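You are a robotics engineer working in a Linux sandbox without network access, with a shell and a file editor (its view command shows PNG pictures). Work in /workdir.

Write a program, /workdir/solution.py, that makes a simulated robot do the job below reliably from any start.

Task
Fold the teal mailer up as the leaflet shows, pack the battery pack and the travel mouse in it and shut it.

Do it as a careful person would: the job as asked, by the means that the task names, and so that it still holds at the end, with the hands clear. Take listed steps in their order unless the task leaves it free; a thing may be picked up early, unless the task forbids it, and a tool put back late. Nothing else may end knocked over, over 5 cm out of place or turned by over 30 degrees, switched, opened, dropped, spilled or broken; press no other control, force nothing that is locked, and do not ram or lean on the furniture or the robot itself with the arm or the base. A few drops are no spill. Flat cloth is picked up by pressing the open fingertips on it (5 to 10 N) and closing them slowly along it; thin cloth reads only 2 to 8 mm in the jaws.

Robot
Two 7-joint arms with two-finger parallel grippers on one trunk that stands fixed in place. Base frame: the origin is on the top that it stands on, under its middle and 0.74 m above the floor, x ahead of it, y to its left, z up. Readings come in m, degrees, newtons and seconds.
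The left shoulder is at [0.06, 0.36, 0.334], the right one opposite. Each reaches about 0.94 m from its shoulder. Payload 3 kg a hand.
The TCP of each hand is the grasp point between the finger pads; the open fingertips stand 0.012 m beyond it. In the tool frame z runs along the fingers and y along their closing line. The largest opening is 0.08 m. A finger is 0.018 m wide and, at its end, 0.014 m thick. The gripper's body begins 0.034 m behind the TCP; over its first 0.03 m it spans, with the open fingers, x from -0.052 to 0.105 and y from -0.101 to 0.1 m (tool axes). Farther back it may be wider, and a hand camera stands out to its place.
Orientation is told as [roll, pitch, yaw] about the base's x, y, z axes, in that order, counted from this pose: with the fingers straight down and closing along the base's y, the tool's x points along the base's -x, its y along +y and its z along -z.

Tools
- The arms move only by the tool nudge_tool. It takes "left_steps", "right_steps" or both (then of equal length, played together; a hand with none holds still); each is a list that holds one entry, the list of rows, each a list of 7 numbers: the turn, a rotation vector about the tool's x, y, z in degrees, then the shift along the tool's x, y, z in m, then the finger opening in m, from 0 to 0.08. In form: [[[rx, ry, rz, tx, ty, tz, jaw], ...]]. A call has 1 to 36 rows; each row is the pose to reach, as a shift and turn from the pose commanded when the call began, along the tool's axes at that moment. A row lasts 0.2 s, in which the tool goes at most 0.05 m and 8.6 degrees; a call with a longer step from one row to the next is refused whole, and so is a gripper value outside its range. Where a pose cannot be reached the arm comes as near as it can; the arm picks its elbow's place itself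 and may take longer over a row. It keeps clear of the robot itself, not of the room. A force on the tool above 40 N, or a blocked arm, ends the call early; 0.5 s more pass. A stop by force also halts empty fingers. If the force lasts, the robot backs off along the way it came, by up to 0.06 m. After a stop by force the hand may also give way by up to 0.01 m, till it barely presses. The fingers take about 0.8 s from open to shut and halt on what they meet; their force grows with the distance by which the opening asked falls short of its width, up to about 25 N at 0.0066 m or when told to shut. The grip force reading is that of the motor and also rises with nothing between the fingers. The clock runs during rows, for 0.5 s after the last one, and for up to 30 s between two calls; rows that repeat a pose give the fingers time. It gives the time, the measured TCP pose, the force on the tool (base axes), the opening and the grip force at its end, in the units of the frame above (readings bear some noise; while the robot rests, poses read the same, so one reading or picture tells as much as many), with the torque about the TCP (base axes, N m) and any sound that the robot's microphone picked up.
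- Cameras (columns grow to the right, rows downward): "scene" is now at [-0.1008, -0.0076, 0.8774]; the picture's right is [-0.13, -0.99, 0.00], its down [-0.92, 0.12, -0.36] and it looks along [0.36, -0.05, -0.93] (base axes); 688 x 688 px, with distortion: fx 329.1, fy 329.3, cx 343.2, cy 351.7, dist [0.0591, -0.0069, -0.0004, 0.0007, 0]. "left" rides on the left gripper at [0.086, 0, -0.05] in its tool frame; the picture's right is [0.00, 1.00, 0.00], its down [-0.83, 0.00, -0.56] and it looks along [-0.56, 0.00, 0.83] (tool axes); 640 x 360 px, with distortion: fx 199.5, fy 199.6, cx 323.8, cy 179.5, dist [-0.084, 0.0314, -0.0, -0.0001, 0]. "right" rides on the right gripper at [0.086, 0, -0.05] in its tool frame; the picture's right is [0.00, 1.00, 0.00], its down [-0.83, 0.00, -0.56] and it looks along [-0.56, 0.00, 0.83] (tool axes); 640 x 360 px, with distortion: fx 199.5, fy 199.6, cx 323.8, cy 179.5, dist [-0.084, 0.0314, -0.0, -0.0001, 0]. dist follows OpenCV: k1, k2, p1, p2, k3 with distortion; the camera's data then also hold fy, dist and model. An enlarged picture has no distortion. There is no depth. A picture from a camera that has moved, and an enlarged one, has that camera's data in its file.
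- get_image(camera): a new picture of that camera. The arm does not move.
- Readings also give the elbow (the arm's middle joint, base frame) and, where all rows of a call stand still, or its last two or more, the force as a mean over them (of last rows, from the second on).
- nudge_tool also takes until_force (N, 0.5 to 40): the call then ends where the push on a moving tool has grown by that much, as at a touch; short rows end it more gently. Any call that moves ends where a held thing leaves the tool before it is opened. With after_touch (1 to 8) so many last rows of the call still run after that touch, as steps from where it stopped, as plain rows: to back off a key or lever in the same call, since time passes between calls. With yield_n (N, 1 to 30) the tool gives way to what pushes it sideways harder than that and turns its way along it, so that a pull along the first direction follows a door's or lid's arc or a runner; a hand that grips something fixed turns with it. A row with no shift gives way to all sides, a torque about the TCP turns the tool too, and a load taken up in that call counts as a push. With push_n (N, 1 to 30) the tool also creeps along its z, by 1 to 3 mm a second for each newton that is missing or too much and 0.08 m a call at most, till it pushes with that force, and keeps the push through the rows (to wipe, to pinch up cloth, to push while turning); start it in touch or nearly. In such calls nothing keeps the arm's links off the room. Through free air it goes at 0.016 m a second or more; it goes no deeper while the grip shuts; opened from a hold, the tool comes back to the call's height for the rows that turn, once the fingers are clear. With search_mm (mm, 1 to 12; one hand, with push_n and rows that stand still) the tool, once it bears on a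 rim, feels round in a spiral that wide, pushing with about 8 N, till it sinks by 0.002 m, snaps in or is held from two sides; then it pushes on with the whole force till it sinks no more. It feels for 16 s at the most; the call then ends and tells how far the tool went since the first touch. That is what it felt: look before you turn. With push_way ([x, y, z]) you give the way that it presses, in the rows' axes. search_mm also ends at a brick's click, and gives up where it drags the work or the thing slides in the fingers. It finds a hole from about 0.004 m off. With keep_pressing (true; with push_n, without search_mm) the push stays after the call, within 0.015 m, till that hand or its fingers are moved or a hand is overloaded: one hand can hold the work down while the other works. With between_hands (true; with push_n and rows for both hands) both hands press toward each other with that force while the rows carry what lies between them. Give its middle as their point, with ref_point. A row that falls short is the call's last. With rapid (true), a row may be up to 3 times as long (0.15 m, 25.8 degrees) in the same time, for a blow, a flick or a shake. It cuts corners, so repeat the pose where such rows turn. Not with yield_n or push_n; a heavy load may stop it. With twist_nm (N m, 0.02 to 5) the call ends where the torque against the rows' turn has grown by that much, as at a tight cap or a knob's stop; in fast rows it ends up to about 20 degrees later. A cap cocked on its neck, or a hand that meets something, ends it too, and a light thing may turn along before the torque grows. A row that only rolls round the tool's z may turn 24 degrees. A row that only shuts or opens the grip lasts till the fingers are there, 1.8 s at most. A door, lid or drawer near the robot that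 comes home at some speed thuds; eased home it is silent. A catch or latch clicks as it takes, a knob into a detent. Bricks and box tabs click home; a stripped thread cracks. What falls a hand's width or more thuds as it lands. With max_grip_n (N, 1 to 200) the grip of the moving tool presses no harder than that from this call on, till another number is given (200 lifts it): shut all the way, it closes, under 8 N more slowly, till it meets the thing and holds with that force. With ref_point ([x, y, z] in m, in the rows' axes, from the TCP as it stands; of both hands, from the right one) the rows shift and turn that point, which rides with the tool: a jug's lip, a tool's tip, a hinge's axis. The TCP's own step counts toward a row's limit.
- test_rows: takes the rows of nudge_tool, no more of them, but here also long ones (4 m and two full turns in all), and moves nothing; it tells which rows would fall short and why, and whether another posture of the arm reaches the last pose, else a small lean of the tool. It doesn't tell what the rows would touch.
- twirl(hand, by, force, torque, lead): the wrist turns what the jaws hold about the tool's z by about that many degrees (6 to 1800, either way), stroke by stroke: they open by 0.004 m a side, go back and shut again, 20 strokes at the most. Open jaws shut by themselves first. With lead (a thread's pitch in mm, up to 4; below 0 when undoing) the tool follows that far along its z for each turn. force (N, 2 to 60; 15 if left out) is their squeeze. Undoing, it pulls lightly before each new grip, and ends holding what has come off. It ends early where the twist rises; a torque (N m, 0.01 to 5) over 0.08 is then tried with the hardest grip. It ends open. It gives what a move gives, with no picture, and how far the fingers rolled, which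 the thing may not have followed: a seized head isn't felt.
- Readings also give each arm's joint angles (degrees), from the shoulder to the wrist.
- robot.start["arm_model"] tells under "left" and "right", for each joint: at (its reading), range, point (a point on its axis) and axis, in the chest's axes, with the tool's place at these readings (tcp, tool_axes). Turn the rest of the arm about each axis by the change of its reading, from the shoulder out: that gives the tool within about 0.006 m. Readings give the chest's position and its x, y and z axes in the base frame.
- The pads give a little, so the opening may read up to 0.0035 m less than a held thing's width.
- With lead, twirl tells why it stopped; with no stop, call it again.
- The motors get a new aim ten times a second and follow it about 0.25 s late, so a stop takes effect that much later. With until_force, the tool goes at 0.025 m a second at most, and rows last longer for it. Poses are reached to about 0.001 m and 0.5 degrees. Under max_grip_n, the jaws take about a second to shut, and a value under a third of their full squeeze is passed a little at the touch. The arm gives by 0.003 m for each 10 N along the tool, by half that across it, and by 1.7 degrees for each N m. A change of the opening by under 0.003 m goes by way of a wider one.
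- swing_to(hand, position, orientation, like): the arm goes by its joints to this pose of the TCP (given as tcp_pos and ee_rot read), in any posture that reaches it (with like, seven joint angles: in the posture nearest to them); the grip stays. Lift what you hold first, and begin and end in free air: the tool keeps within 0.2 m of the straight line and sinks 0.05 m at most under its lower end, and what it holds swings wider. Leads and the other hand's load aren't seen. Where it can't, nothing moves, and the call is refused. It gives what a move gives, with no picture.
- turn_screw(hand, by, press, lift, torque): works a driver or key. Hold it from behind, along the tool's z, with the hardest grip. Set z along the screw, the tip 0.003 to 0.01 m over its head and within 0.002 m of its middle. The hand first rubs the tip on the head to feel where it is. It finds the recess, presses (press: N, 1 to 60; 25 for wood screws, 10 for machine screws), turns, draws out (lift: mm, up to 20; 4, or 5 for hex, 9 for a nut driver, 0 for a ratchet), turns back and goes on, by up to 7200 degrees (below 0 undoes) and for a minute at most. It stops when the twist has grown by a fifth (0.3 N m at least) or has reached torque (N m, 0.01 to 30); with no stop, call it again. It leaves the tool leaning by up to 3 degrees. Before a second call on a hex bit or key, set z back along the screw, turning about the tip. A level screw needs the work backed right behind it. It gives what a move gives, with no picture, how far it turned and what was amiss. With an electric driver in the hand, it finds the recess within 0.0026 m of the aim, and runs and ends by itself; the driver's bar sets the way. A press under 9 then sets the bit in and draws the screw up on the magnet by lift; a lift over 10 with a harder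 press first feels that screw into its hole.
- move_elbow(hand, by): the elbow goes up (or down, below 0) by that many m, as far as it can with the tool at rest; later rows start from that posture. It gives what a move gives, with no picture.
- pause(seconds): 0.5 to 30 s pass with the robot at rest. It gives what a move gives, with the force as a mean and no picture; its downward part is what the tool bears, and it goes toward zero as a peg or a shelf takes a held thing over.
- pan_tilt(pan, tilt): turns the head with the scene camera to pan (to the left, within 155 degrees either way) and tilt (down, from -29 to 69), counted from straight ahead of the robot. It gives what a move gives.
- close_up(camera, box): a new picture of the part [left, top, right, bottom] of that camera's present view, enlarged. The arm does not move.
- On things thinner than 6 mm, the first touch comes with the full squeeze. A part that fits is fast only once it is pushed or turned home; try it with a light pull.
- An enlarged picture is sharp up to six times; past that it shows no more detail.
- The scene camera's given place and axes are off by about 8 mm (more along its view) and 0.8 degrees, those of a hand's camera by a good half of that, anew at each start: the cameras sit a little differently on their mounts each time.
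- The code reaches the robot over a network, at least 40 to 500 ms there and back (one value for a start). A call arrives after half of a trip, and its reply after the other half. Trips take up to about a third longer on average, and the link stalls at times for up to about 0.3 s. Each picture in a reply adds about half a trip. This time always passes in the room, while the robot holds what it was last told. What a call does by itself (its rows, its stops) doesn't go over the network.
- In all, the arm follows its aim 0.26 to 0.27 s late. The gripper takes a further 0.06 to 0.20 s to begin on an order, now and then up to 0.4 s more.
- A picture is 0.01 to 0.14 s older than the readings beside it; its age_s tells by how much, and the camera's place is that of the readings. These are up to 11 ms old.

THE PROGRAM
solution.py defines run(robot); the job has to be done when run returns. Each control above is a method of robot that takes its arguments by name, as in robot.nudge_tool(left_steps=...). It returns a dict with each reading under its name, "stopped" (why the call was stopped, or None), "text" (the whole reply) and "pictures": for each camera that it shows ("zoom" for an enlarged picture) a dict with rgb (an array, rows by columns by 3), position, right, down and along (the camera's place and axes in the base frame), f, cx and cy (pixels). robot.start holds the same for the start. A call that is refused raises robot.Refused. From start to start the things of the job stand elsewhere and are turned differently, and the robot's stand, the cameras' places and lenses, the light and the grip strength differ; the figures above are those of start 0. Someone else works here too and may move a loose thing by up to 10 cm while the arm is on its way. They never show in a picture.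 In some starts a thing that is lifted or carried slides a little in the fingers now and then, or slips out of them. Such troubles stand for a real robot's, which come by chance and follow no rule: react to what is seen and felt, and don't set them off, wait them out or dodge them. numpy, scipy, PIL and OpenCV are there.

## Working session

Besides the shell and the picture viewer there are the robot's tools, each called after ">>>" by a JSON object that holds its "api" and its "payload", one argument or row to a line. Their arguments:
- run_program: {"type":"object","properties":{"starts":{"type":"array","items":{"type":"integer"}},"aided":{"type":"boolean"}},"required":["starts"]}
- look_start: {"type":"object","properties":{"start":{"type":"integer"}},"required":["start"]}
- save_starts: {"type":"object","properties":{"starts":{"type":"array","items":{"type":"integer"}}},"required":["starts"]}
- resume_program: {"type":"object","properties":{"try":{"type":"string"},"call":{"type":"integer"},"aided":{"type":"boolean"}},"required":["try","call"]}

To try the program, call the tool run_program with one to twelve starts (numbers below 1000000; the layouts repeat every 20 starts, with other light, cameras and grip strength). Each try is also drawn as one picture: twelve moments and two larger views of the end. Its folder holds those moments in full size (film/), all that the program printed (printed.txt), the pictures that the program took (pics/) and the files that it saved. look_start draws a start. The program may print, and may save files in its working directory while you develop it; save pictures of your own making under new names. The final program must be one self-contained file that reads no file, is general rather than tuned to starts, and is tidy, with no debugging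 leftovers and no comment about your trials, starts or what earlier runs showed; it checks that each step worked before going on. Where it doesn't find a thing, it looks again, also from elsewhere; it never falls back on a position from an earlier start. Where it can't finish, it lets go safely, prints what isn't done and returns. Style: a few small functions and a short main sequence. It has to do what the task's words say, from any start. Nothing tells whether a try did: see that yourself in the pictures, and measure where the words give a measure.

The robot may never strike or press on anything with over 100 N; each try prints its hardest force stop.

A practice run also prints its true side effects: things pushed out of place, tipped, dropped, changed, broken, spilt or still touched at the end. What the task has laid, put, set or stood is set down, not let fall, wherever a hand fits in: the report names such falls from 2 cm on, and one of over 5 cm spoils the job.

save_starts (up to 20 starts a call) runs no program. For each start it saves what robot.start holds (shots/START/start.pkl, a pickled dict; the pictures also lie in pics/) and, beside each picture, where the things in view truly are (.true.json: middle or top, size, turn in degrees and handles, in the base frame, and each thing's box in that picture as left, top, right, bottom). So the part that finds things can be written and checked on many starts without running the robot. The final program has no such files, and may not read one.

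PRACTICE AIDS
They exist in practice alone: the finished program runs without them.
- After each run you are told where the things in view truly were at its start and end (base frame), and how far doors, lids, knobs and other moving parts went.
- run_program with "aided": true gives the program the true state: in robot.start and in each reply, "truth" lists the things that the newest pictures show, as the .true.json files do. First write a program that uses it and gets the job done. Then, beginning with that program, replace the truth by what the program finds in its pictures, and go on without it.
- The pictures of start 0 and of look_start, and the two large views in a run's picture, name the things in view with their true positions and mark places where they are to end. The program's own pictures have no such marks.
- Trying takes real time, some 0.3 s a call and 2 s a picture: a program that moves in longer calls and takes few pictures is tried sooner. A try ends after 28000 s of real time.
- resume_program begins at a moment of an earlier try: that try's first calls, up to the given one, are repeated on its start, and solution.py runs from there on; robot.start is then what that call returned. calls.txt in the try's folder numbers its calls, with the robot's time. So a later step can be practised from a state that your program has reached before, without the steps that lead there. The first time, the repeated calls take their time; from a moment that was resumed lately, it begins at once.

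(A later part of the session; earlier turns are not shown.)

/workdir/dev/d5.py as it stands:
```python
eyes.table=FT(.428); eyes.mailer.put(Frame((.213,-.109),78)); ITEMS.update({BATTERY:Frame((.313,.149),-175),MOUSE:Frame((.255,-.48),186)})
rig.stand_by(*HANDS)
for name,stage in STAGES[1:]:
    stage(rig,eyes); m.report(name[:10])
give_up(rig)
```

```bash
cd /workdir; cp solution.py dev/final_088.py; grep -n "open(\|pickle\|truth\|print(" solution.py; python dev/dry.py dev/d5.py 2>&1 | tail -15
```

```text
1740:            print(f"Stopped: {trouble}. Not done: {', '.join(name for name, _ in STAGES[index:])}.")
1742:    print("The mailer is folded, packed and shut.")
  shift battery pack left 0 [0.386 0.291 0.   ]
clearing t t  24 n11 | l err0 q4<169 q5 0..6 q6 -2..46 q7 -132..45 ey0.36 | r err0 q4<159 q5 -0..-0 q6 46..46 q7 -132..-132 ey0.36 gap1000
the front  t 140 n42 | l err0 q4<161 q5 0..45 q6 3..67 q7 -132..39 ey0.36 | r err0 q4<167 q5 -8..45 q6 -16..89 q7 -132..111 ey0.36 gap22
the ears   t 254 n83 | l err0 q4<168 q5 -45..3 q6 3..47 q7 -133..-6 ey0.40 | r err0 q4<168 q5 -45..8 q6 3..47 q7 -133..5 ey0.40 gap15
the back w t 414 n147 | l err0 q4<156 q5 -8..49 q6 8..89 q7 -124..35 ey0.36 | r err0 q4<168 q5 -86..0 q6 -2..68 q7 -133..7 ey0.45 gap6
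the right  t 528 n194 | l err0 q4<169 q5 -5..29 q6 4..50 q7 -132..43 ey0.41 | r err0 q4<170 q5 -26..99 q6 5..53 q7 -132..64 ey0.47 gap8
  shift travel mouse right 24 [ 0.364 -0.225  0.   ]
packing th t 593 n221 | l err0 q4<171 q5 -21..5 q6 -1..46 q7 -132..68 ey0.36 | r err0 q4<171 q5 -37..14 q6 -1..46 q7 -132..52 ey0.43 gap170
the left w t 637 n235 | l err0 q4<159 q5 0..104 q6 46..66 q7 -132..27 ey0.36 | r err0 q4<163 q5 -74..-0 q6 8..46 q7 -132..33 ey0.36 gap73
the tuck a t 698 n256 | l err0 q4<163 q5 -74..0 q6 8..46 q7 -132..33 ey0.36 | r err0 q4<169 q5 -0..163 q6 32..76 q7 -132..62 ey0.40 gap23
shutting t t 766 n275 | l err0 q4<161 q5 0..107 q6 46..78 q7 -132..7 ey0.36 | r err0 q4<159 q5 -36..19 q6 12..69 q7 -132..-1 ey0.36 gap41
```

>>> {"api": "run_program", "payload": {
  "starts": [160,161,162,163,164,165,166,167,168,169,170,171]
}}

```text
start 160: the program ran to its end; ended at 867 s after 417 calls; force stops 1, the hardest at 40 N; side effects: none; picture: runs/088_start160/film.png
truly, at the start (base frame, m): teal mailer middle [0.306, -0.037, 0.002], turned 110.0 degrees; battery pack middle [0.272, 0.32, 0.008], turned -108.0 degrees; teal mailer inside top [0.302, -0.038, 0.003], turned 110.0 degrees; travel mouse middle [0.305, -0.38, 0.013], turned 96.0 degrees; teal mailer left inner wall middle [0.369, -0.212, 0.002], turned to 0.0 degrees (shut 90.0, open 0.0); teal mailer left wall top middle [0.358, -0.181, 0.002], turned to 0.0 degrees (shut 90.0, open 0.0); teal mailer left front ear middle [0.421, -0.114, 0.002], turned to -0.0 degrees (shut 90.0, open 0.0); teal mailer left outer wall middle [0.347, -0.15, 0.002], turned to -0.0 degrees (shut 90.0, open 0.0); teal mailer right front ear middle [0.346, 0.095, 0.002], turned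 to -0.0 degrees (shut 90.0, open 0.0); teal mailer front wall middle [0.384, -0.009, 0.002], turned to 0.0 degrees (shut 90.0, open 0.0); teal mailer left back ear middle [0.267, -0.169, 0.002], turned to 0.0 degrees (shut 90.0, open 0.0)
truly, at the end (base frame, m): teal mailer middle [0.396, 0.001, 0.002], turned -90.0 degrees; teal mailer left wall top middle [0.397, 0.088, 0.061], turned to 86.6 degrees (shut 90.0, open 0.0); teal mailer right wall top middle [0.396, -0.087, 0.061], turned to 88.4 degrees (shut 90.0, open 0.0); teal mailer left outer wall middle [0.397, 0.092, 0.031], turned to 89.5 degrees (shut 90.0, open 0.0); teal mailer right outer wall middle [0.396, -0.09, 0.031], turned to 89.5 degrees (shut 90.0, open 0.0); teal mailer left inner wall middle [0.397, 0.085, 0.032], turned to 92.7 degrees (shut 90.0, open 0.0); teal mailer right inner wall middle [0.396, -0.083, 0.032], turned to 90.9 degrees (shut 90.0, open 0.0); teal mailer left lid wing middle [0.399, 0.078, 0.037], turned to 94.6 degrees (shut 90.0, open 0.0); teal mailer right lid wing middle [0.399, -0.077, 0.037], turned to 94.2 degrees (shut 90.0, open 0.0); red trackball ball middle [0.153, -0.482, 0.024], turned 154.0 degrees; small white dish middle [0.153, -0.482, 0.01], turned 154.0 degrees; teal mailer lid middle [0.398, 0.001, 0.058], turned to 92.7 degrees (shut 90.0, open 0.0); teal mailer back wall middle [0.451, 0.001, 0.031], turned to 89.8 degrees (shut 90.0, open 0.0); teal mailer tuck flap middle [0.346, 0.001, 0.03], turned to 86.7 degrees (shut 90.0, open 0.0); teal mailer front wall middle [0.343, 0.001, 0.031], turned to 90.3 degrees (shut 90.0, open 0.0)
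truly, parts that move: teal mailer left inner wall turns from 90 (shut) to 0 (open) degrees: 0 at the start, 0 to 119.6 on the way, 92.7 at the end; teal mailer left wall top turns from 90 (shut) to 0 (open) degrees: 0 at the start, -0.2 to 89.2 on the way, 86.6 at the end; teal mailer left front ear turns from 90 (shut) to 0 (open) degrees: -0 at the start, -21.1 to 162.6 on the way, 89.5 at the end; teal mailer left outer wall turns from 90 (shut) to 0 (open) degrees: -0 at the start, -0 to 90.4 on the way, 89.5 at the end; teal mailer right front ear turns from 90 (shut) to 0 (open) degrees: -0 at the start, -21.1 to 163.4 on the way, 89.5 at the end; teal mailer front wall turns from 90 (shut) to 0 (open) degrees: 0 at the start, 0 to 145.6 on the way, 90.3 at the end; teal mailer left back ear turns from 90 (shut) to 0 (open) degrees: 0 at the start, 0 to 164.4 on the way, 89.4 at the end; teal mailer right inner wall turns from 90 (shut) to 0 (open) degrees: 0 at the start, 0 to 114.8 on the way, 90.9 at the end
The mailer is folded, packed and shut.

start 161: the program ran to its end; ended at 915 s after 411 calls; force stops 3, the hardest at 40 N; side effects: none; picture: runs/088_start161/film.png
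truly, at the start (base frame, m): teal mailer middle [0.37, -0.121, 0.002], turned 101.0 degrees; battery pack middle [0.143, 0.017, 0.008], turned 26.0 degrees; teal mailer inside top [0.366, -0.122, 0.003], turned 101.0 degrees; travel mouse middle [0.305, -0.48, 0.013], turned 96.0 degrees; teal mailer right front ear middle [0.429, 0.004, 0.002], turned to -0.0 degrees (shut 90.0, open 0.0); teal mailer front wall middle [0.452, -0.105, 0.002], turned to 0.0 degrees (shut 90.0, open 0.0); teal mailer left front ear middle [0.473, -0.214, 0.002], turned to -0.0 degrees (shut 90.0, open 0.0); teal mailer right outer wall middle [0.347, -0.003, 0.002], turned to -0.0 degrees (shut 90.0, open 0.0); teal mailer right wall top middle [0.34, 0.029, 0.002], turned to 0.0 degrees (shut 90.0, open 0.0); teal mailer left inner wall middle [0.406, -0.303, 0.002], turned to 0.0 degrees (shut 90.0, open 0.0); teal mailer right inner wall middle [0.334, 0.061, 0.002], turned to 0.0 degrees (shut 90.0, open 0.0); teal mailer left wall top middle [0.4, -0.272, 0.002], turned to 0.0 degrees (shut 90.0, open 0.0); teal mailer left outer wall middle [0.394, -0.239, 0.002], turned to -0.0 degrees (shut 90.0, open 0.0); teal mailer left back ear middle [0.311, -0.246, 0.002], turned to 0.0 degrees (shut 90.0, open 0.0); teal mailer right back ear middle [0.268, -0.028, 0.002], turned to 0.0 degrees (shut 90.0, open 0.0); teal mailer back wall middle [0.288, -0.137, 0.002], turned to -0.0 degrees (shut 90.0, open 0.0)
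truly, at the end (base frame, m): teal mailer middle [0.397, 0.002, 0.002], turned -91.0 degrees; teal mailer left wall top middle [0.398, 0.09, 0.061], turned to 88.7 degrees (shut 90.0, open 0.0); teal mailer right wall top middle [0.396, -0.085, 0.061], turned to 87.1 degrees (shut 90.0, open 0.0); teal mailer left outer wall middle [0.398, 0.093, 0.031], turned to 89.5 degrees (shut 90.0, open 0.0); teal mailer right outer wall middle [0.395, -0.089, 0.031], turned to 89.5 degrees (shut 90.0, open 0.0); teal mailer left inner wall middle [0.398, 0.086, 0.032], turned to 90.6 degrees (shut 90.0, open 0.0); teal mailer left lid wing middle [0.399, 0.08, 0.037], turned to 94.0 degrees (shut 90.0, open 0.0); teal mailer right inner wall middle [0.396, -0.081, 0.032], turned to 92.1 degrees (shut 90.0, open 0.0); teal mailer right lid wing middle [0.397, -0.075, 0.037], turned to 95.1 degrees (shut 90.0, open 0.0); teal mailer lid middle [0.398, 0.002, 0.058], turned to 92.4 degrees (shut 90.0, open 0.0); teal mailer back wall middle [0.451, 0.002, 0.031], turned to 90.2 degrees (shut 90.0, open 0.0); teal mailer tuck flap middle [0.346, 0.003, 0.03], turned to 87.1 degrees (shut 90.0, open 0.0); teal mailer front wall middle [0.343, 0.003, 0.031], turned to 90.3 degrees (shut 90.0, open 0.0); red trackball ball middle [0.137, -0.592, 0.024], turned 148.0 degrees; small white dish middle [0.137, -0.592, 0.01], turned 148.0 degrees
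truly, parts that move: teal mailer right front ear turns from 90 (shut) to 0 (open) degrees: -0 at the start, -22 to 160.9 on the way, 89.5 at the end; teal mailer front wall turns from 90 (shut) to 0 (open) degrees: 0 at the start, 0 to 145.9 on the way, 90.3 at the end; teal mailer left front ear turns from 90 (shut) to 0 (open) degrees: -0 at the start, -22 to 163.4 on the way, 89.5 at the end; teal mailer right outer wall turns from 90 (shut) to 0 (open) degrees: -0 at the start, -0 to 90.4 on the way, 89.5 at the end; teal mailer right wall top turns from 90 (shut) to 0 (open) degrees: 0 at the start, -0.4 to 91.2 on the way, 87.1 at the end; teal mailer left inner wall turns from 90 (shut) to 0 (open) degrees: 0 at the start, 0 to 119.7 on the way, 90.6 at the end; teal mailer right inner wall turns from 90 (shut) to 0 (open) degrees: 0 at the start, 0 to 120 on the way, 92.1 at the end; teal mailer left wall top turns from 90 (shut) to 0 (open) degrees: 0 at the start, -0.2 to 98.6 on the way, 88.7 at the end
The mailer is folded, packed and shut.

start 162: the program ran to its end; ended at 778 s after 402 calls; force stops 0; side effects: none; picture: runs/088_start162/film.png
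truly, at the start (base frame, m): teal mailer middle [0.335, -0.029, 0.002], turned 127.0 degrees; battery pack middle [0.412, 0.182, 0.008], turned -168.0 degrees; teal mailer inside top [0.332, -0.031, 0.003], turned 127.0 degrees; travel mouse middle [0.305, -0.38, 0.013], turned 96.0 degrees; teal mailer left inner wall middle [0.447, -0.177, 0.002], turned to 0.0 degrees (shut 90.0, open 0.0); teal mailer left front ear middle [0.467, -0.068, 0.002], turned to -0.0 degrees (shut 90.0, open 0.0); teal mailer left wall top middle [0.427, -0.151, 0.002], turned to -0.0 degrees (shut 90.0, open 0.0); teal mailer front wall middle [0.401, 0.021, 0.002], turned to 0.0 degrees (shut 90.0, open 0.0); teal mailer left outer wall middle [0.407, -0.125, 0.002], turned to -0.0 degrees (shut 90.0, open 0.0); teal mailer left back ear middle [0.336, -0.167, 0.002], turned to 0.0 degrees (shut 90.0, open 0.0); teal mailer right front ear middle [0.334, 0.109, 0.002], turned to -0.0 degrees (shut 90.0, open 0.0); teal mailer left lid wing middle [0.263, -0.209, 0.002], turned to 0.0 degrees (shut 90.0, open 0.0); teal mailer right outer wall middle [0.262, 0.068, 0.002], turned to -0.0 degrees (shut 90.0, open 0.0)
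truly, at the end (base frame, m): teal mailer middle [0.399, -0.002, 0.002], turned -91.0 degrees; teal mailer right wall top middle [0.399, -0.089, 0.061], turned to 88.3 degrees (shut 90.0, open 0.0); teal mailer left wall top middle [0.4, 0.086, 0.061], turned to 88.9 degrees (shut 90.0, open 0.0); teal mailer right outer wall middle [0.399, -0.093, 0.031], turned to 89.5 degrees (shut 90.0, open 0.0); teal mailer left outer wall middle [0.4, 0.089, 0.031], turned to 89.5 degrees (shut 90.0, open 0.0); teal mailer right inner wall middle [0.399, -0.086, 0.032], turned to 91.0 degrees (shut 90.0, open 0.0); teal mailer left inner wall middle [0.4, 0.082, 0.032], turned to 90.4 degrees (shut 90.0, open 0.0); teal mailer right lid wing middle [0.4, -0.078, 0.037], turned to 97.6 degrees (shut 90.0, open 0.0); teal mailer left lid wing middle [0.401, 0.076, 0.037], turned to 95.8 degrees (shut 90.0, open 0.0); teal mailer lid middle [0.4, -0.002, 0.058], turned to 91.9 degrees (shut 90.0, open 0.0); teal mailer back wall middle [0.453, -0.002, 0.031], turned to 90.6 degrees (shut 90.0, open 0.0); teal mailer tuck flap middle [0.348, -0.001, 0.03], turned to 87.6 degrees (shut 90.0, open 0.0); teal mailer front wall middle [0.345, -0.001, 0.031], turned to 89.7 degrees (shut 90.0, open 0.0); red trackball ball middle [0.115, -0.509, 0.024], turned 157.0 degrees; small white dish middle [0.115, -0.509, 0.01], turned 157.0 degrees
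truly, parts that move: teal mailer left inner wall turns from 90 (shut) to 0 (open) degrees: 0 at the start, 0 to 110.9 on the way, 90.4 at the end; teal mailer left front ear turns from 90 (shut) to 0 (open) degrees: -0 at the start, -24.2 to 163.6 on the way, 89.5 at the end; teal mailer left wall top turns from 90 (shut) to 0 (open) degrees: -0 at the start, -0.2 to 97.3 on the way, 88.9 at the end; teal mailer front wall turns from 90 (shut) to 0 (open) degrees: 0 at the start, 0 to 146.7 on the way, 89.7 at the end; teal mailer left outer wall turns from 90 (shut) to 0 (open) degrees: -0 at the start, -0.1 to 90.4 on the way, 89.5 at the end; teal mailer left back ear turns from 90 (shut) to 0 (open) degrees: 0 at the start, 0 to 163.7 on the way, 89.5 at the end; teal mailer right front ear turns from 90 (shut) to 0 (open) degrees: -0 at the start, -24.2 to 162.3 on the way, 89.5 at the end; teal mailer left lid wing turns from 90 (shut) to 0 (open) degrees: 0 at the start, 0 to 165.6 on the way, 95.8 at the end
The mailer is folded, packed and shut.

start 163: the program ran to its end; ended at 834 s after 438 calls; force stops 0; side effects: none; picture: runs/088_start163/film.png
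truly, at the start (base frame, m): teal mailer middle [0.29, -0.15, 0.002], turned 68.0 degrees; battery pack middle [0.174, 0.094, 0.008], turned 115.0 degrees; teal mailer inside top [0.286, -0.148, 0.003], turned 68.0 degrees; travel mouse middle [0.305, -0.48, 0.013], turned 96.0 degrees; teal mailer right front ear middle [0.407, -0.078, 0.002], turned to -0.0 degrees (shut 90.0, open 0.0); teal mailer right inner wall middle [0.359, 0.022, 0.002], turned to 0.0 degrees (shut 90.0, open 0.0); teal mailer right wall top middle [0.347, -0.008, 0.002], turned to 0.0 degrees (shut 90.0, open 0.0); teal mailer right outer wall middle [0.335, -0.038, 0.002], turned to -0.0 degrees (shut 90.0, open 0.0); teal mailer front wall middle [0.367, -0.181, 0.002], turned to 0.0 degrees (shut 90.0, open 0.0); teal mailer left front ear middle [0.324, -0.284, 0.002], turned to -0.0 degrees (shut 90.0, open 0.0); teal mailer left inner wall middle [0.22, -0.322, 0.002], turned to 0.0 degrees (shut 90.0, open 0.0); teal mailer right back ear middle [0.255, -0.016, 0.002], turned to 0.0 degrees (shut 90.0, open 0.0); teal mailer left wall top middle [0.232, -0.292, 0.002], turned to 0.0 degrees (shut 90.0, open 0.0); teal mailer left outer wall middle [0.245, -0.262, 0.002], turned to -0.0 degrees (shut 90.0, open 0.0)
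truly, at the end (base frame, m): teal mailer middle [0.395, -0.004, 0.002], turned -90.0 degrees; teal mailer right wall top middle [0.394, -0.091, 0.061], turned to 87.7 degrees (shut 90.0, open 0.0); teal mailer left wall top middle [0.395, 0.084, 0.061], turned to 85.4 degrees (shut 90.0, open 0.0); teal mailer right outer wall middle [0.394, -0.095, 0.031], turned to 89.5 degrees (shut 90.0, open 0.0); teal mailer right inner wall middle [0.394, -0.088, 0.032], turned to 91.6 degrees (shut 90.0, open 0.0); teal mailer left outer wall middle [0.395, 0.087, 0.031], turned to 89.5 degrees (shut 90.0, open 0.0); teal mailer right lid wing middle [0.395, -0.08, 0.037], turned to 98.3 degrees (shut 90.0, open 0.0); teal mailer left inner wall middle [0.395, 0.08, 0.032], turned to 93.9 degrees (shut 90.0, open 0.0); teal mailer left lid wing middle [0.396, 0.074, 0.037], turned to 94.8 degrees (shut 90.0, open 0.0); teal mailer lid middle [0.395, -0.004, 0.058], turned to 91.4 degrees (shut 90.0, open 0.0); teal mailer back wall middle [0.448, -0.004, 0.031], turned to 91.2 degrees (shut 90.0, open 0.0); teal mailer tuck flap middle [0.343, -0.003, 0.03], turned to 88.2 degrees (shut 90.0, open 0.0); teal mailer front wall middle [0.34, -0.003, 0.031], turned to 89.3 degrees (shut 90.0, open 0.0); red trackball ball middle [0.151, -0.554, 0.024], turned 175.0 degrees; small white dish middle [0.151, -0.554, 0.01], turned 175.0 degrees
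truly, parts that move: teal mailer right front ear turns from 90 (shut) to 0 (open) degrees: -0 at the start, -21.4 to 163.5 on the way, 89.5 at the end; teal mailer right inner wall turns from 90 (shut) to 0 (open) degrees: 0 at the start, 0 to 113.8 on the way, 91.6 at the end; teal mailer right wall top turns from 90 (shut) to 0 (open) degrees: 0 at the start, -0.4 to 89 on the way, 87.7 at the end; teal mailer right outer wall turns from 90 (shut) to 0 (open) degrees: -0 at the start, -0.1 to 90.5 on the way, 89.5 at the end; teal mailer front wall turns from 90 (shut) to 0 (open) degrees: 0 at the start, 0 to 145.7 on the way, 89.3 at the end; teal mailer left front ear turns from 90 (shut) to 0 (open) degrees: -0 at the start, -21.4 to 163.8 on the way, 89.5 at the end; teal mailer left inner wall turns from 90 (shut) to 0 (open) degrees: 0 at the start, 0 to 118.6 on the way, 93.9 at the end; teal mailer right back ear turns from 90 (shut) to 0 (open) degrees: 0 at the start, 0 to 164.8 on the way, 89.5 at the end
The mailer is folded, packed and shut.

start 164: the program ran to its end; ended at 915 s after 400 calls; force stops 0; side effects: none; picture: runs/088_start164/film.png
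truly, at the start (base frame, m): teal mailer middle [0.32, -0.143, 0.002], turned 96.0 degrees; battery pack middle [0.199, 0.056, 0.008], turned -109.0 degrees; teal mailer inside top [0.316, -0.144, 0.003], turned 96.0 degrees; travel mouse middle [0.255, -0.48, 0.013], turned 96.0 degrees; blue test lead middle [0.04, -0.887, 0.003]; blue test plug middle [-0.058, -0.845, 0.006], turned 90.0 degrees; red trackball ball middle [0.077, -0.593, 0.024], turned 173.0 degrees; small white dish middle [0.077, -0.593, 0.01], turned 173.0 degrees; blue test plug middle [-0.058, -0.929, 0.006], turned 90.0 degrees; white test plug middle [-0.058, -0.977, 0.006], turned 90.0 degrees; white test lead middle [0.04, -1.019, 0.003]; teal mailer right front ear middle [0.391, -0.025, 0.002], turned to -0.0 degrees (shut 90.0, open 0.0); teal mailer front wall middle [0.403, -0.135, 0.002], turned to 0.0 degrees (shut 90.0, open 0.0); white test plug middle [-0.058, -1.061, 0.006], turned 90.0 degrees; teal mailer left front ear middle [0.413, -0.246, 0.002], turned to -0.0 degrees (shut 90.0, open 0.0); teal mailer right outer wall middle [0.308, -0.023, 0.002], turned to -0.0 degrees (shut 90.0, open 0.0)
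truly, at the end (base frame, m): teal mailer middle [0.354, -0.002, 0.002], turned -90.0 degrees; teal mailer right wall top middle [0.355, -0.089, 0.061], turned to 88.9 degrees (shut 90.0, open 0.0); teal mailer left wall top middle [0.354, 0.086, 0.06], turned to 93.3 degrees (shut 90.0, open 0.0); teal mailer right outer wall middle [0.355, -0.093, 0.031], turned to 89.5 degrees (shut 90.0, open 0.0); teal mailer left outer wall middle [0.354, 0.089, 0.031], turned to 89.5 degrees (shut 90.0, open 0.0); teal mailer right inner wall middle [0.354, -0.086, 0.032], turned to 90.4 degrees (shut 90.0, open 0.0); teal mailer right lid wing middle [0.356, -0.078, 0.037], turned to 98.1 degrees (shut 90.0, open 0.0); teal mailer left inner wall middle [0.354, 0.082, 0.031], turned to 86.0 degrees (shut 90.0, open 0.0); teal mailer left lid wing middle [0.355, 0.076, 0.037], turned to 95.3 degrees (shut 90.0, open 0.0); teal mailer lid middle [0.355, -0.002, 0.058], turned to 92.1 degrees (shut 90.0, open 0.0); teal mailer back wall middle [0.408, -0.001, 0.031], turned to 90.4 degrees (shut 90.0, open 0.0); teal mailer tuck flap middle [0.303, -0.002, 0.03], turned to 87.4 degrees (shut 90.0, open 0.0); teal mailer front wall middle [0.3, -0.002, 0.031], turned to 90.1 degrees (shut 90.0, open 0.0)
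truly, parts that move: teal mailer right front ear turns from 90 (shut) to 0 (open) degrees: -0 at the start, -27.9 to 162.1 on the way, 89.5 at the end; teal mailer front wall turns from 90 (shut) to 0 (open) degrees: 0 at the start, 0 to 146.4 on the way, 90.1 at the end; teal mailer left front ear turns from 90 (shut) to 0 (open) degrees: -0 at the start, -27.9 to 163.8 on the way, 89.5 at the end; teal mailer right outer wall turns from 90 (shut) to 0 (open) degrees: -0 at the start, -0.1 to 90.5 on the way, 89.5 at the end; teal mailer right inner wall turns from 90 (shut) to 0 (open) degrees: 0 at the start, 0 to 112.9 on the way, 90.4 at the end; teal mailer right wall top turns from 90 (shut) to 0 (open) degrees: 0 at the start, -0.5 to 91.9 on the way, 88.9 at the end; teal mailer left inner wall turns from 90 (shut) to 0 (open) degrees: 0 at the start, 0 to 113.1 on the way, 86 at the end; teal mailer left wall top turns from 90 (shut) to 0 (open) degrees: 0 at the start, -0.3 to 96.7 on the way, 93.3 at the end
The mailer is folded, packed and shut.

start 165: the program ran to its end; ended at 793 s after 401 calls; force stops 0; side effects: none; picture: runs/088_start165/film.png
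truly, at the start (base frame, m): teal mailer middle [0.372, -0.025, 0.002], turned 92.0 degrees; battery pack middle [0.228, 0.159, 0.008], turned 80.0 degrees; teal mailer inside top [0.368, -0.026, 0.003], turned 92.0 degrees; travel mouse middle [0.305, -0.38, 0.013], turned 96.0 degrees; teal mailer right front ear middle [0.449, 0.089, 0.002], turned to -0.0 degrees (shut 90.0, open 0.0); teal mailer left inner wall middle [0.38, -0.211, 0.002], turned to 0.0 degrees (shut 90.0, open 0.0); teal mailer left wall top middle [0.378, -0.179, 0.002], turned to 0.0 degrees (shut 90.0, open 0.0); teal mailer front wall middle [0.455, -0.022, 0.002], turned to -0.0 degrees (shut 90.0, open 0.0); teal mailer left front ear middle [0.459, -0.133, 0.002], turned to -0.0 degrees (shut 90.0, open 0.0); teal mailer right inner wall middle [0.364, 0.16, 0.002], turned to 0.0 degrees (shut 90.0, open 0.0); teal mailer right wall top middle [0.365, 0.128, 0.002], turned to 0.0 degrees (shut 90.0, open 0.0); teal mailer right outer wall middle [0.366, 0.095, 0.002], turned to -0.0 degrees (shut 90.0, open 0.0); teal mailer left outer wall middle [0.377, -0.146, 0.002], turned to -0.0 degrees (shut 90.0, open 0.0)
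truly, at the end (base frame, m): teal mailer middle [0.398, -0.001, 0.002], turned -89.0 degrees; teal mailer right wall top middle [0.399, -0.088, 0.061], turned to 88.1 degrees (shut 90.0, open 0.0); teal mailer left wall top middle [0.398, 0.087, 0.061], turned to 88.5 degrees (shut 90.0, open 0.0); teal mailer right outer wall middle [0.399, -0.092, 0.031], turned to 89.5 degrees (shut 90.0, open 0.0); teal mailer left outer wall middle [0.398, 0.09, 0.031], turned to 89.5 degrees (shut 90.0, open 0.0); teal mailer right inner wall middle [0.399, -0.085, 0.032], turned to 91.2 degrees (shut 90.0, open 0.0); teal mailer left inner wall middle [0.398, 0.083, 0.032], turned to 90.8 degrees (shut 90.0, open 0.0); teal mailer right lid wing middle [0.4, -0.077, 0.037], turned to 98.2 degrees (shut 90.0, open 0.0); teal mailer left lid wing middle [0.399, 0.076, 0.037], turned to 97.1 degrees (shut 90.0, open 0.0); teal mailer lid middle [0.399, -0.001, 0.058], turned to 91.6 degrees (shut 90.0, open 0.0); red trackball ball middle [0.151, -0.516, 0.024], turned 178.0 degrees; small white dish middle [0.151, -0.516, 0.01], turned 178.0 degrees; teal mailer back wall middle [0.452, 0.0, 0.031], turned to 91.0 degrees (shut 90.0, open 0.0); teal mailer tuck flap middle [0.347, -0.001, 0.03], turned to 88.0 degrees (shut 90.0, open 0.0); teal mailer front wall middle [0.344, -0.001, 0.031], turned to 89.5 degrees (shut 90.0, open 0.0)
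truly, parts that move: teal mailer right front ear turns from 90 (shut) to 0 (open) degrees: -0 at the start, -23.4 to 163.1 on the way, 89.5 at the end; teal mailer left inner wall turns from 90 (shut) to 0 (open) degrees: 0 at the start, 0 to 118.7 on the way, 90.8 at the end; teal mailer left wall top turns from 90 (shut) to 0 (open) degrees: 0 at the start, -0.2 to 94.7 on the way, 88.5 at the end; teal mailer front wall turns from 90 (shut) to 0 (open) degrees: -0 at the start, -0 to 144.7 on the way, 89.5 at the end; teal mailer left front ear turns from 90 (shut) to 0 (open) degrees: -0 at the start, -23.4 to 163.5 on the way, 89.5 at the end; teal mailer right inner wall turns from 90 (shut) to 0 (open) degrees: 0 at the start, 0 to 119.4 on the way, 91.2 at the end; teal mailer right wall top turns from 90 (shut) to 0 (open) degrees: 0 at the start, -0.4 to 91.8 on the way, 88.1 at the end; teal mailer right outer wall turns from 90 (shut) to 0 (open) degrees: -0 at the start, -0 to 90.6 on the way, 89.5 at the end
The mailer is folded, packed and shut.

start 166: the program ran to its end; ended at 55 s after 39 calls; force stops 0; side effects: none; picture: runs/088_start166/film.png
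truly, at the start (base frame, m): teal mailer middle [0.138, -0.151, 0.002], turned -74.0 degrees; battery pack middle [0.279, -0.453, 0.008], turned -140.0 degrees; teal mailer inside top [0.142, -0.15, 0.003], turned -74.0 degrees; travel mouse middle [0.115, 0.177, 0.013], turned -86.0 degrees; keypad leaflet middle [0.639, -0.19, 0.133], turned -90.0 degrees; teal mailer right inner wall middle [0.188, -0.33, 0.002], turned to 0.0 degrees (shut 90.0, open 0.0); teal mailer right lid wing middle [0.325, -0.204, 0.002], turned to 0.0 degrees (shut 90.0, open 0.0); teal mailer right back ear middle [0.247, -0.236, 0.002], turned to 0.0 degrees (shut 90.0, open 0.0); teal mailer right wall top middle [0.179, -0.299, 0.002], turned to 0.0 degrees (shut 90.0, open 0.0); teal mailer right outer wall middle [0.17, -0.267, 0.002], turned to -0.0 degrees (shut 90.0, open 0.0); teal mailer tuck flap middle [0.373, -0.086, 0.002], turned to -0.0 degrees (shut 90.0, open 0.0); trackball leaflet middle [0.639, -0.62, 0.133], turned -90.0 degrees; teal mailer lid middle [0.297, -0.107, 0.002], turned to -0.0 degrees (shut 90.0, open 0.0); teal mailer right front ear middle [0.089, -0.28, 0.002], turned to -0.0 degrees (shut 90.0, open 0.0); teal mailer back wall middle [0.219, -0.129, 0.002], turned to -0.0 degrees (shut 90.0, open 0.0); mailer leaflet middle [0.639, 0.24, 0.133], turned -90.0 degrees
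truly, at the end (base frame, m): teal mailer middle [0.138, -0.151, 0.002], turned -74.0 degrees; battery pack middle [0.279, -0.453, 0.008], turned -140.0 degrees; teal mailer inside top [0.142, -0.15, 0.003], turned -74.0 degrees; travel mouse middle [0.043, 0.221, 0.013], turned -80.0 degrees; mailer leaflet middle [0.639, 0.24, 0.133], turned -90.0 degrees; red trackball ball middle [0.24, 0.294, 0.024], turned 5.0 degrees; teal mailer right lid wing middle [0.325, -0.204, 0.002], turned to 0.0 degrees (shut 90.0, open 0.0); small white dish middle [0.24, 0.294, 0.01], turned 5.0 degrees; keypad leaflet middle [0.639, -0.19, 0.133], turned -90.0 degrees; blue test plug middle [0.408, 0.545, 0.006], turned -90.0 degrees; teal mailer right back ear middle [0.247, -0.236, 0.002], turned to 0.0 degrees (shut 90.0, open 0.0); teal mailer right inner wall middle [0.188, -0.33, 0.002], turned to 0.0 degrees (shut 90.0, open 0.0); teal mailer right wall top middle [0.179, -0.299, 0.002], turned to 0.0 degrees (shut 90.0, open 0.0); teal mailer tuck flap middle [0.373, -0.086, 0.002], turned to -0.0 degrees (shut 90.0, open 0.0); teal mailer right outer wall middle [0.17, -0.267, 0.002], turned to -0.0 degrees (shut 90.0, open 0.0); teal mailer lid middle [0.297, -0.107, 0.002], turned to -0.0 degrees (shut 90.0, open 0.0)
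truly, parts that move: teal mailer right inner wall turns from 90 (shut) to 0 (open) degrees: 0 at the start, 0 to 0 on the way, 0 at the end; teal mailer right lid wing turns from 90 (shut) to 0 (open) degrees: 0 at the start, 0 to 0 on the way, 0 at the end; teal mailer right back ear turns from 90 (shut) to 0 (open) degrees: 0 at the start, 0 to 0 on the way, 0 at the end; teal mailer right wall top turns from 90 (shut) to 0 (open) degrees: 0 at the start, 0 to 0 on the way, 0 at the end; teal mailer right outer wall turns from 90 (shut) to 0 (open) degrees: -0 at the start, -0 to -0 on the way, -0 at the end; teal mailer tuck flap turns from 90 (shut) to 0 (open) degrees: -0 at the start, -0 to -0 on the way, -0 at the end; teal mailer lid turns from 90 (shut) to 0 (open) degrees: -0 at the start, -0 to -0 on the way, -0 at the end; teal mailer right front ear turns from 90 (shut) to 0 (open) degrees: -0 at the start, -0 to -0 on the way, -0 at the end
Stopped: the travel mouse lies out of reach. Not done: clearing the work area, the front wall, the ears, the back wall and the left side, the right side, packing the battery pack and the travel mouse, the left wing, the tuck and the right wing, shutting the lid.

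start 167: the program ran to its end; ended at 835 s after 426 calls; force stops 1, the hardest at 40 N; side effects: none; picture: runs/088_start167/film.png
truly, at the start (base frame, m): teal mailer middle [0.274, 0.008, 0.002], turned 102.0 degrees; battery pack middle [0.344, 0.294, 0.008], turned 47.0 degrees; teal mailer inside top [0.27, 0.007, 0.003], turned 102.0 degrees; travel mouse middle [0.305, -0.38, 0.013], turned 96.0 degrees; teal mailer right front ear middle [0.33, 0.134, 0.002], turned to -0.0 degrees (shut 90.0, open 0.0); teal mailer front wall middle [0.355, 0.026, 0.002], turned to 0.0 degrees (shut 90.0, open 0.0); teal mailer left front ear middle [0.378, -0.083, 0.002], turned to -0.0 degrees (shut 90.0, open 0.0); teal mailer right wall top middle [0.241, 0.157, 0.002], turned to 0.0 degrees (shut 90.0, open 0.0); teal mailer right outer wall middle [0.248, 0.125, 0.002], turned to -0.0 degrees (shut 90.0, open 0.0); teal mailer left inner wall middle [0.314, -0.174, 0.002], turned to 0.0 degrees (shut 90.0, open 0.0); teal mailer right inner wall middle [0.234, 0.189, 0.002], turned to 0.0 degrees (shut 90.0, open 0.0)
truly, at the end (base frame, m): teal mailer right wall top middle [0.398, -0.088, 0.061], turned to 87.9 degrees (shut 90.0, open 0.0); teal mailer left wall top middle [0.397, 0.087, 0.061], turned to 89.1 degrees (shut 90.0, open 0.0); teal mailer right outer wall middle [0.398, -0.091, 0.031], turned to 89.5 degrees (shut 90.0, open 0.0); teal mailer left outer wall middle [0.397, 0.091, 0.031], turned to 89.5 degrees (shut 90.0, open 0.0); teal mailer right inner wall middle [0.398, -0.084, 0.032], turned to 91.4 degrees (shut 90.0, open 0.0); teal mailer left inner wall middle [0.397, 0.084, 0.032], turned to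 90.2 degrees (shut 90.0, open 0.0); teal mailer right lid wing middle [0.399, -0.077, 0.037], turned to 97.5 degrees (shut 90.0, open 0.0); teal mailer left lid wing middle [0.398, 0.077, 0.037], turned to 95.2 degrees (shut 90.0, open 0.0); red trackball ball middle [0.158, -0.502, 0.024], turned -160.0 degrees; small white dish middle [0.158, -0.502, 0.01], turned -160.0 degrees; teal mailer lid middle [0.398, 0.0, 0.058], turned to 91.4 degrees (shut 90.0, open 0.0); teal mailer back wall middle [0.451, 0.0, 0.031], turned to 91.1 degrees (shut 90.0, open 0.0); teal mailer tuck flap middle [0.346, -0.001, 0.03], turned to 88.1 degrees (shut 90.0, open 0.0); teal mailer front wall middle [0.343, -0.001, 0.031], turned to 89.3 degrees (shut 90.0, open 0.0)
truly, parts that move: teal mailer right front ear turns from 90 (shut) to 0 (open) degrees: -0 at the start, -22.6 to 162.4 on the way, 89.5 at the end; teal mailer front wall turns from 90 (shut) to 0 (open) degrees: 0 at the start, 0 to 146.2 on the way, 89.3 at the end; teal mailer left front ear turns from 90 (shut) to 0 (open) degrees: -0 at the start, -22.6 to 164.1 on the way, 89.5 at the end; teal mailer right wall top turns from 90 (shut) to 0 (open) degrees: 0 at the start, -0.4 to 90.5 on the way, 87.9 at the end; teal mailer right outer wall turns from 90 (shut) to 0 (open) degrees: -0 at the start, -0 to 90.6 on the way, 89.5 at the end; teal mailer left inner wall turns from 90 (shut) to 0 (open) degrees: 0 at the start, 0 to 115 on the way, 90.2 at the end; teal mailer right inner wall turns from 90 (shut) to 0 (open) degrees: 0 at the start, -0.1 to 118.7 on the way, 91.4 at the end; teal mailer right back ear turns from 90 (shut) to 0 (open) degrees: 0 at the start, -0.1 to 165.1 on the way, 89.5 at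 the end
The mailer is folded, packed and shut.

start 168: the program ran to its end; ended at 862 s after 389 calls; force stops 1, the hardest at 40 N; side effects: none; picture: runs/088_start168/film.png
truly, at the start (base frame, m): teal mailer middle [0.313, -0.104, 0.002], turned 91.0 degrees; battery pack middle [0.291, 0.206, 0.008], turned -37.0 degrees; teal mailer inside top [0.309, -0.104, 0.003], turned 91.0 degrees; travel mouse middle [0.305, -0.48, 0.013], turned 96.0 degrees; teal mailer left inner wall middle [0.315, -0.29, 0.002], turned to 0.0 degrees (shut 90.0, open 0.0); teal mailer left front ear middle [0.396, -0.214, 0.002], turned to -0.0 degrees (shut 90.0, open 0.0); teal mailer left wall top middle [0.315, -0.258, 0.002], turned to 0.0 degrees (shut 90.0, open 0.0); teal mailer left outer wall middle [0.314, -0.225, 0.002], turned to -0.0 degrees (shut 90.0, open 0.0); teal mailer right front ear middle [0.393, 0.008, 0.002], turned to -0.0 degrees (shut 90.0, open 0.0); teal mailer left back ear middle [0.232, -0.217, 0.002], turned to 0.0 degrees (shut 90.0, open 0.0); teal mailer front wall middle [0.396, -0.103, 0.002], turned to 0.0 degrees (shut 90.0, open 0.0)
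truly, at the end (base frame, m): teal mailer middle [0.399, 0.001, 0.002], turned -90.0 degrees; teal mailer left wall top middle [0.399, 0.088, 0.061], turned to 89.2 degrees (shut 90.0, open 0.0); teal mailer right wall top middle [0.399, -0.087, 0.061], turned to 88.4 degrees (shut 90.0, open 0.0); teal mailer left outer wall middle [0.399, 0.092, 0.031], turned to 89.5 degrees (shut 90.0, open 0.0); teal mailer right outer wall middle [0.399, -0.091, 0.031], turned to 89.5 degrees (shut 90.0, open 0.0); teal mailer left inner wall middle [0.399, 0.084, 0.032], turned to 90.1 degrees (shut 90.0, open 0.0); teal mailer right inner wall middle [0.399, -0.083, 0.032], turned to 90.9 degrees (shut 90.0, open 0.0); teal mailer left lid wing middle [0.401, 0.078, 0.037], turned to 94.1 degrees (shut 90.0, open 0.0); teal mailer right lid wing middle [0.401, -0.077, 0.037], turned to 94.5 degrees (shut 90.0, open 0.0); teal mailer lid middle [0.4, 0.001, 0.058], turned to 92.3 degrees (shut 90.0, open 0.0); teal mailer back wall middle [0.453, 0.001, 0.031], turned to 90.3 degrees (shut 90.0, open 0.0); teal mailer tuck flap middle [0.348, 0.0, 0.03], turned to 87.2 degrees (shut 90.0, open 0.0); teal mailer front wall middle [0.345, 0.0, 0.031], turned to 90.2 degrees (shut 90.0, open 0.0)
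truly, parts that move: teal mailer left inner wall turns from 90 (shut) to 0 (open) degrees: 0 at the start, 0 to 113.3 on the way, 90.1 at the end; teal mailer left front ear turns from 90 (shut) to 0 (open) degrees: -0 at the start, -24.6 to 163.5 on the way, 89.5 at the end; teal mailer left wall top turns from 90 (shut) to 0 (open) degrees: 0 at the start, -0.2 to 98.5 on the way, 89.2 at the end; teal mailer left outer wall turns from 90 (shut) to 0 (open) degrees: -0 at the start, -0 to 90.4 on the way, 89.5 at the end; teal mailer right front ear turns from 90 (shut) to 0 (open) degrees: -0 at the start, -24.6 to 163.1 on the way, 89.5 at the end; teal mailer left back ear turns from 90 (shut) to 0 (open) degrees: 0 at the start, 0 to 163 on the way, 89.5 at the end; teal mailer front wall turns from 90 (shut) to 0 (open) degrees: 0 at the start, 0 to 146.9 on the way, 90.2 at the end; teal mailer right inner wall turns from 90 (shut) to 0 (open) degrees: 0 at the start, 0 to 116.9 on the way, 90.9 at the end
The mailer is folded, packed and shut.

start 169: the program ran to its end; ended at 1026 s after 410 calls; force stops 0; side effects: none; picture: runs/088_start169/film.png
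truly, at the start (base frame, m): teal mailer middle [0.257, -0.142, 0.002], turned 111.0 degrees; battery pack middle [0.416, 0.007, 0.008], turned -121.0 degrees; teal mailer inside top [0.253, -0.144, 0.003], turned 111.0 degrees; travel mouse middle [0.301, -0.479, 0.013], turned 95.0 degrees; teal mailer front wall middle [0.335, -0.113, 0.002], turned to 0.0 degrees (shut 90.0, open 0.0); teal mailer left front ear middle [0.373, -0.218, 0.002], turned to -0.0 degrees (shut 90.0, open 0.0); teal mailer right front ear middle [0.295, -0.01, 0.002], turned to -0.0 degrees (shut 90.0, open 0.0); teal mailer left inner wall middle [0.322, -0.316, 0.002], turned to 0.0 degrees (shut 90.0, open 0.0); teal mailer left outer wall middle [0.299, -0.255, 0.002], turned to -0.0 degrees (shut 90.0, open 0.0); teal mailer left wall top middle [0.311, -0.286, 0.002], turned to 0.0 degrees (shut 90.0, open 0.0)
truly, at the end (base frame, m): teal mailer middle [0.399, -0.003, 0.002], turned -90.0 degrees; teal mailer right wall top middle [0.399, -0.09, 0.061], turned to 88.3 degrees (shut 90.0, open 0.0); teal mailer left wall top middle [0.399, 0.085, 0.061], turned to 88.5 degrees (shut 90.0, open 0.0); teal mailer right outer wall middle [0.399, -0.094, 0.031], turned to 89.5 degrees (shut 90.0, open 0.0); teal mailer left outer wall middle [0.399, 0.088, 0.031], turned to 89.5 degrees (shut 90.0, open 0.0); teal mailer right inner wall middle [0.399, -0.087, 0.032], turned to 91.0 degrees (shut 90.0, open 0.0); teal mailer right lid wing middle [0.4, -0.08, 0.037], turned to 95.0 degrees (shut 90.0, open 0.0); teal mailer left inner wall middle [0.399, 0.081, 0.032], turned to 90.8 degrees (shut 90.0, open 0.0); teal mailer left lid wing middle [0.4, 0.074, 0.037], turned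 to 97.0 degrees (shut 90.0, open 0.0); teal mailer lid middle [0.4, -0.003, 0.058], turned to 91.5 degrees (shut 90.0, open 0.0); teal mailer back wall middle [0.452, -0.003, 0.031], turned to 91.0 degrees (shut 90.0, open 0.0); teal mailer tuck flap middle [0.348, -0.003, 0.03], turned to 88.0 degrees (shut 90.0, open 0.0); teal mailer front wall middle [0.345, -0.003, 0.031], turned to 89.4 degrees (shut 90.0, open 0.0)
truly, parts that move: teal mailer front wall turns from 90 (shut) to 0 (open) degrees: 0 at the start, 0 to 145.5 on the way, 89.4 at the end; teal mailer left front ear turns from 90 (shut) to 0 (open) degrees: -0 at the start, -25.4 to 163.5 on the way, 89.5 at the end; teal mailer right front ear turns from 90 (shut) to 0 (open) degrees: -0 at the start, -25.4 to 162.1 on the way, 89.5 at the end; teal mailer left inner wall turns from 90 (shut) to 0 (open) degrees: 0 at the start, 0 to 118.5 on the way, 90.8 at the end; teal mailer left outer wall turns from 90 (shut) to 0 (open) degrees: -0 at the start, -0 to 90.4 on the way, 89.5 at the end; teal mailer left wall top turns from 90 (shut) to 0 (open) degrees: 0 at the start, -0.3 to 90.8 on the way, 88.5 at the end; teal mailer left back ear turns from 90 (shut) to 0 (open) degrees: 0 at the start, 0 to 164 on the way, 89.5 at the end; teal mailer left lid wing turns from 90 (shut) to 0 (open) degrees: 0 at the start, 0 to 163.8 on the way, 97 at the end
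The mailer is folded, packed and shut.

start 170: the program ran to its end; ended at 897 s after 411 calls; force stops 1, the hardest at 40 N; side effects: none; picture: runs/088_start170/film.png
truly, at the start (base frame, m): teal mailer middle [0.255, -0.092, 0.002], turned 103.0 degrees; battery pack middle [0.289, 0.181, 0.008], turned -7.0 degrees; teal mailer inside top [0.251, -0.093, 0.003], turned 103.0 degrees; travel mouse middle [0.305, -0.43, 0.013], turned 96.0 degrees; teal mailer left inner wall middle [0.296, -0.273, 0.002], turned to 0.0 degrees (shut 90.0, open 0.0); teal mailer left wall top middle [0.289, -0.242, 0.002], turned to 0.0 degrees (shut 90.0, open 0.0); teal mailer front wall middle [0.336, -0.074, 0.002], turned to 0.0 degrees (shut 90.0, open 0.0); teal mailer right front ear middle [0.309, 0.034, 0.002], turned to -0.0 degrees (shut 90.0, open 0.0); teal mailer left front ear middle [0.36, -0.182, 0.002], turned to -0.0 degrees (shut 90.0, open 0.0); teal mailer left outer wall middle [0.282, -0.21, 0.002], turned to -0.0 degrees (shut 90.0, open 0.0); teal mailer left back ear middle [0.2, -0.219, 0.002], turned to 0.0 degrees (shut 90.0, open 0.0)
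truly, at the end (base frame, m): teal mailer middle [0.399, 0.003, 0.002], turned -91.0 degrees; teal mailer left wall top middle [0.4, 0.091, 0.061], turned to 88.6 degrees (shut 90.0, open 0.0); teal mailer right wall top middle [0.398, -0.085, 0.061], turned to 88.0 degrees (shut 90.0, open 0.0); teal mailer left outer wall middle [0.401, 0.094, 0.031], turned to 89.5 degrees (shut 90.0, open 0.0); teal mailer right outer wall middle [0.398, -0.088, 0.031], turned to 89.5 degrees (shut 90.0, open 0.0); teal mailer left inner wall middle [0.4, 0.087, 0.032], turned to 90.8 degrees (shut 90.0, open 0.0); teal mailer left lid wing middle [0.402, 0.08, 0.037], turned to 95.8 degrees (shut 90.0, open 0.0); teal mailer right inner wall middle [0.398, -0.081, 0.032], turned to 91.3 degrees (shut 90.0, open 0.0); teal mailer right lid wing middle [0.4, -0.075, 0.037], turned to 95.7 degrees (shut 90.0, open 0.0); teal mailer lid middle [0.401, 0.003, 0.058], turned to 92.4 degrees (shut 90.0, open 0.0); teal mailer back wall middle [0.453, 0.002, 0.031], turned to 90.1 degrees (shut 90.0, open 0.0); teal mailer tuck flap middle [0.349, 0.003, 0.03], turned to 87.1 degrees (shut 90.0, open 0.0); teal mailer front wall middle [0.346, 0.003, 0.031], turned to 90.4 degrees (shut 90.0, open 0.0); red trackball ball middle [0.146, -0.561, 0.024], turned 171.0 degrees; small white dish middle [0.146, -0.561, 0.01], turned 171.0 degrees
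truly, parts that move: teal mailer left inner wall turns from 90 (shut) to 0 (open) degrees: 0 at the start, 0 to 118.9 on the way, 90.8 at the end; teal mailer left wall top turns from 90 (shut) to 0 (open) degrees: 0 at the start, -0.2 to 98.5 on the way, 88.6 at the end; teal mailer front wall turns from 90 (shut) to 0 (open) degrees: 0 at the start, 0 to 146.4 on the way, 90.4 at the end; teal mailer right front ear turns from 90 (shut) to 0 (open) degrees: -0 at the start, -23.4 to 163.8 on the way, 89.5 at the end; teal mailer left front ear turns from 90 (shut) to 0 (open) degrees: -0 at the start, -23.4 to 164.4 on the way, 89.5 at the end; teal mailer left outer wall turns from 90 (shut) to 0 (open) degrees: -0 at the start, -0 to 90.4 on the way, 89.5 at the end; teal mailer left back ear turns from 90 (shut) to 0 (open) degrees: 0 at the start, 0 to 163.7 on the way, 89.5 at the end; teal mailer right inner wall turns from 90 (shut) to 0 (open) degrees: 0 at the start, 0 to 119.6 on the way, 91.3 at the end
The mailer is folded, packed and shut.

start 171: the program ran to its end; ended at 807 s after 411 calls; force stops 1, the hardest at 40 N; side effects: none; picture: runs/088_start171/film.png
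truly, at the start (base frame, m): teal mailer middle [0.266, -0.035, 0.002], turned 61.0 degrees; battery pack middle [0.392, 0.258, 0.008], turned -176.0 degrees; teal mailer inside top [0.262, -0.033, 0.003], turned 61.0 degrees; travel mouse middle [0.287, -0.378, 0.013], turned 95.0 degrees; teal mailer right front ear middle [0.392, 0.022, 0.002], turned to -0.0 degrees (shut 90.0, open 0.0); teal mailer right inner wall middle [0.357, 0.127, 0.002], turned to 0.0 degrees (shut 90.0, open 0.0); teal mailer right wall top middle [0.341, 0.099, 0.002], turned to 0.0 degrees (shut 90.0, open 0.0); teal mailer left front ear middle [0.283, -0.172, 0.002], turned to -0.0 degrees (shut 90.0, open 0.0); teal mailer right outer wall middle [0.325, 0.07, 0.002], turned to -0.0 degrees (shut 90.0, open 0.0); teal mailer front wall middle [0.338, -0.076, 0.002], turned to 0.0 degrees (shut 90.0, open 0.0)
truly, at the end (base frame, m): teal mailer middle [0.395, -0.002, 0.002], turned -91.0 degrees; teal mailer right wall top middle [0.395, -0.09, 0.061], turned to 87.5 degrees (shut 90.0, open 0.0); teal mailer left wall top middle [0.396, 0.086, 0.061], turned to 88.1 degrees (shut 90.0, open 0.0); teal mailer right outer wall middle [0.395, -0.093, 0.031], turned to 89.5 degrees (shut 90.0, open 0.0); teal mailer left outer wall middle [0.396, 0.089, 0.031], turned to 89.5 degrees (shut 90.0, open 0.0); teal mailer right inner wall middle [0.395, -0.086, 0.032], turned to 91.8 degrees (shut 90.0, open 0.0); teal mailer right lid wing middle [0.396, -0.078, 0.037], turned to 99.0 degrees (shut 90.0, open 0.0); teal mailer left inner wall middle [0.396, 0.082, 0.032], turned to 91.2 degrees (shut 90.0, open 0.0); teal mailer left lid wing middle [0.398, 0.075, 0.037],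 turned to 95.9 degrees (shut 90.0, open 0.0); teal mailer lid middle [0.397, -0.002, 0.058], turned to 92.0 degrees (shut 90.0, open 0.0); teal mailer back wall middle [0.449, -0.002, 0.031], turned to 90.5 degrees (shut 90.0, open 0.0); red trackball ball middle [0.114, -0.493, 0.024], turned -147.0 degrees; teal mailer tuck flap middle [0.344, -0.001, 0.03], turned to 87.5 degrees (shut 90.0, open 0.0); teal mailer front wall middle [0.341, -0.001, 0.031], turned to 90.0 degrees (shut 90.0, open 0.0); small white dish middle [0.114, -0.493, 0.01], turned -147.0 degrees
truly, parts that move: teal mailer right front ear turns from 90 (shut) to 0 (open) degrees: -0 at the start, -20.6 to 161.7 on the way, 89.5 at the end; teal mailer right inner wall turns from 90 (shut) to 0 (open) degrees: 0 at the start, 0 to 117.6 on the way, 91.8 at the end; teal mailer right wall top turns from 90 (shut) to 0 (open) degrees: 0 at the start, -0.3 to 90.9 on the way, 87.5 at the end; teal mailer left front ear turns from 90 (shut) to 0 (open) degrees: -0 at the start, -20.6 to 162.7 on the way, 89.5 at the end; teal mailer right outer wall turns from 90 (shut) to 0 (open) degrees: -0 at the start, -0 to 90.7 on the way, 89.5 at the end; teal mailer front wall turns from 90 (shut) to 0 (open) degrees: 0 at the start, 0 to 145.4 on the way, 90 at the end; teal mailer right back ear turns from 90 (shut) to 0 (open) degrees: 0 at the start, 0 to 164.9 on the way, 89.5 at the end; teal mailer right lid wing turns from 90 (shut) to 0 (open) degrees: 0 at the start, 0 to 167.6 on the way, 99 at the end
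The mailer is folded, packed and shut.
```

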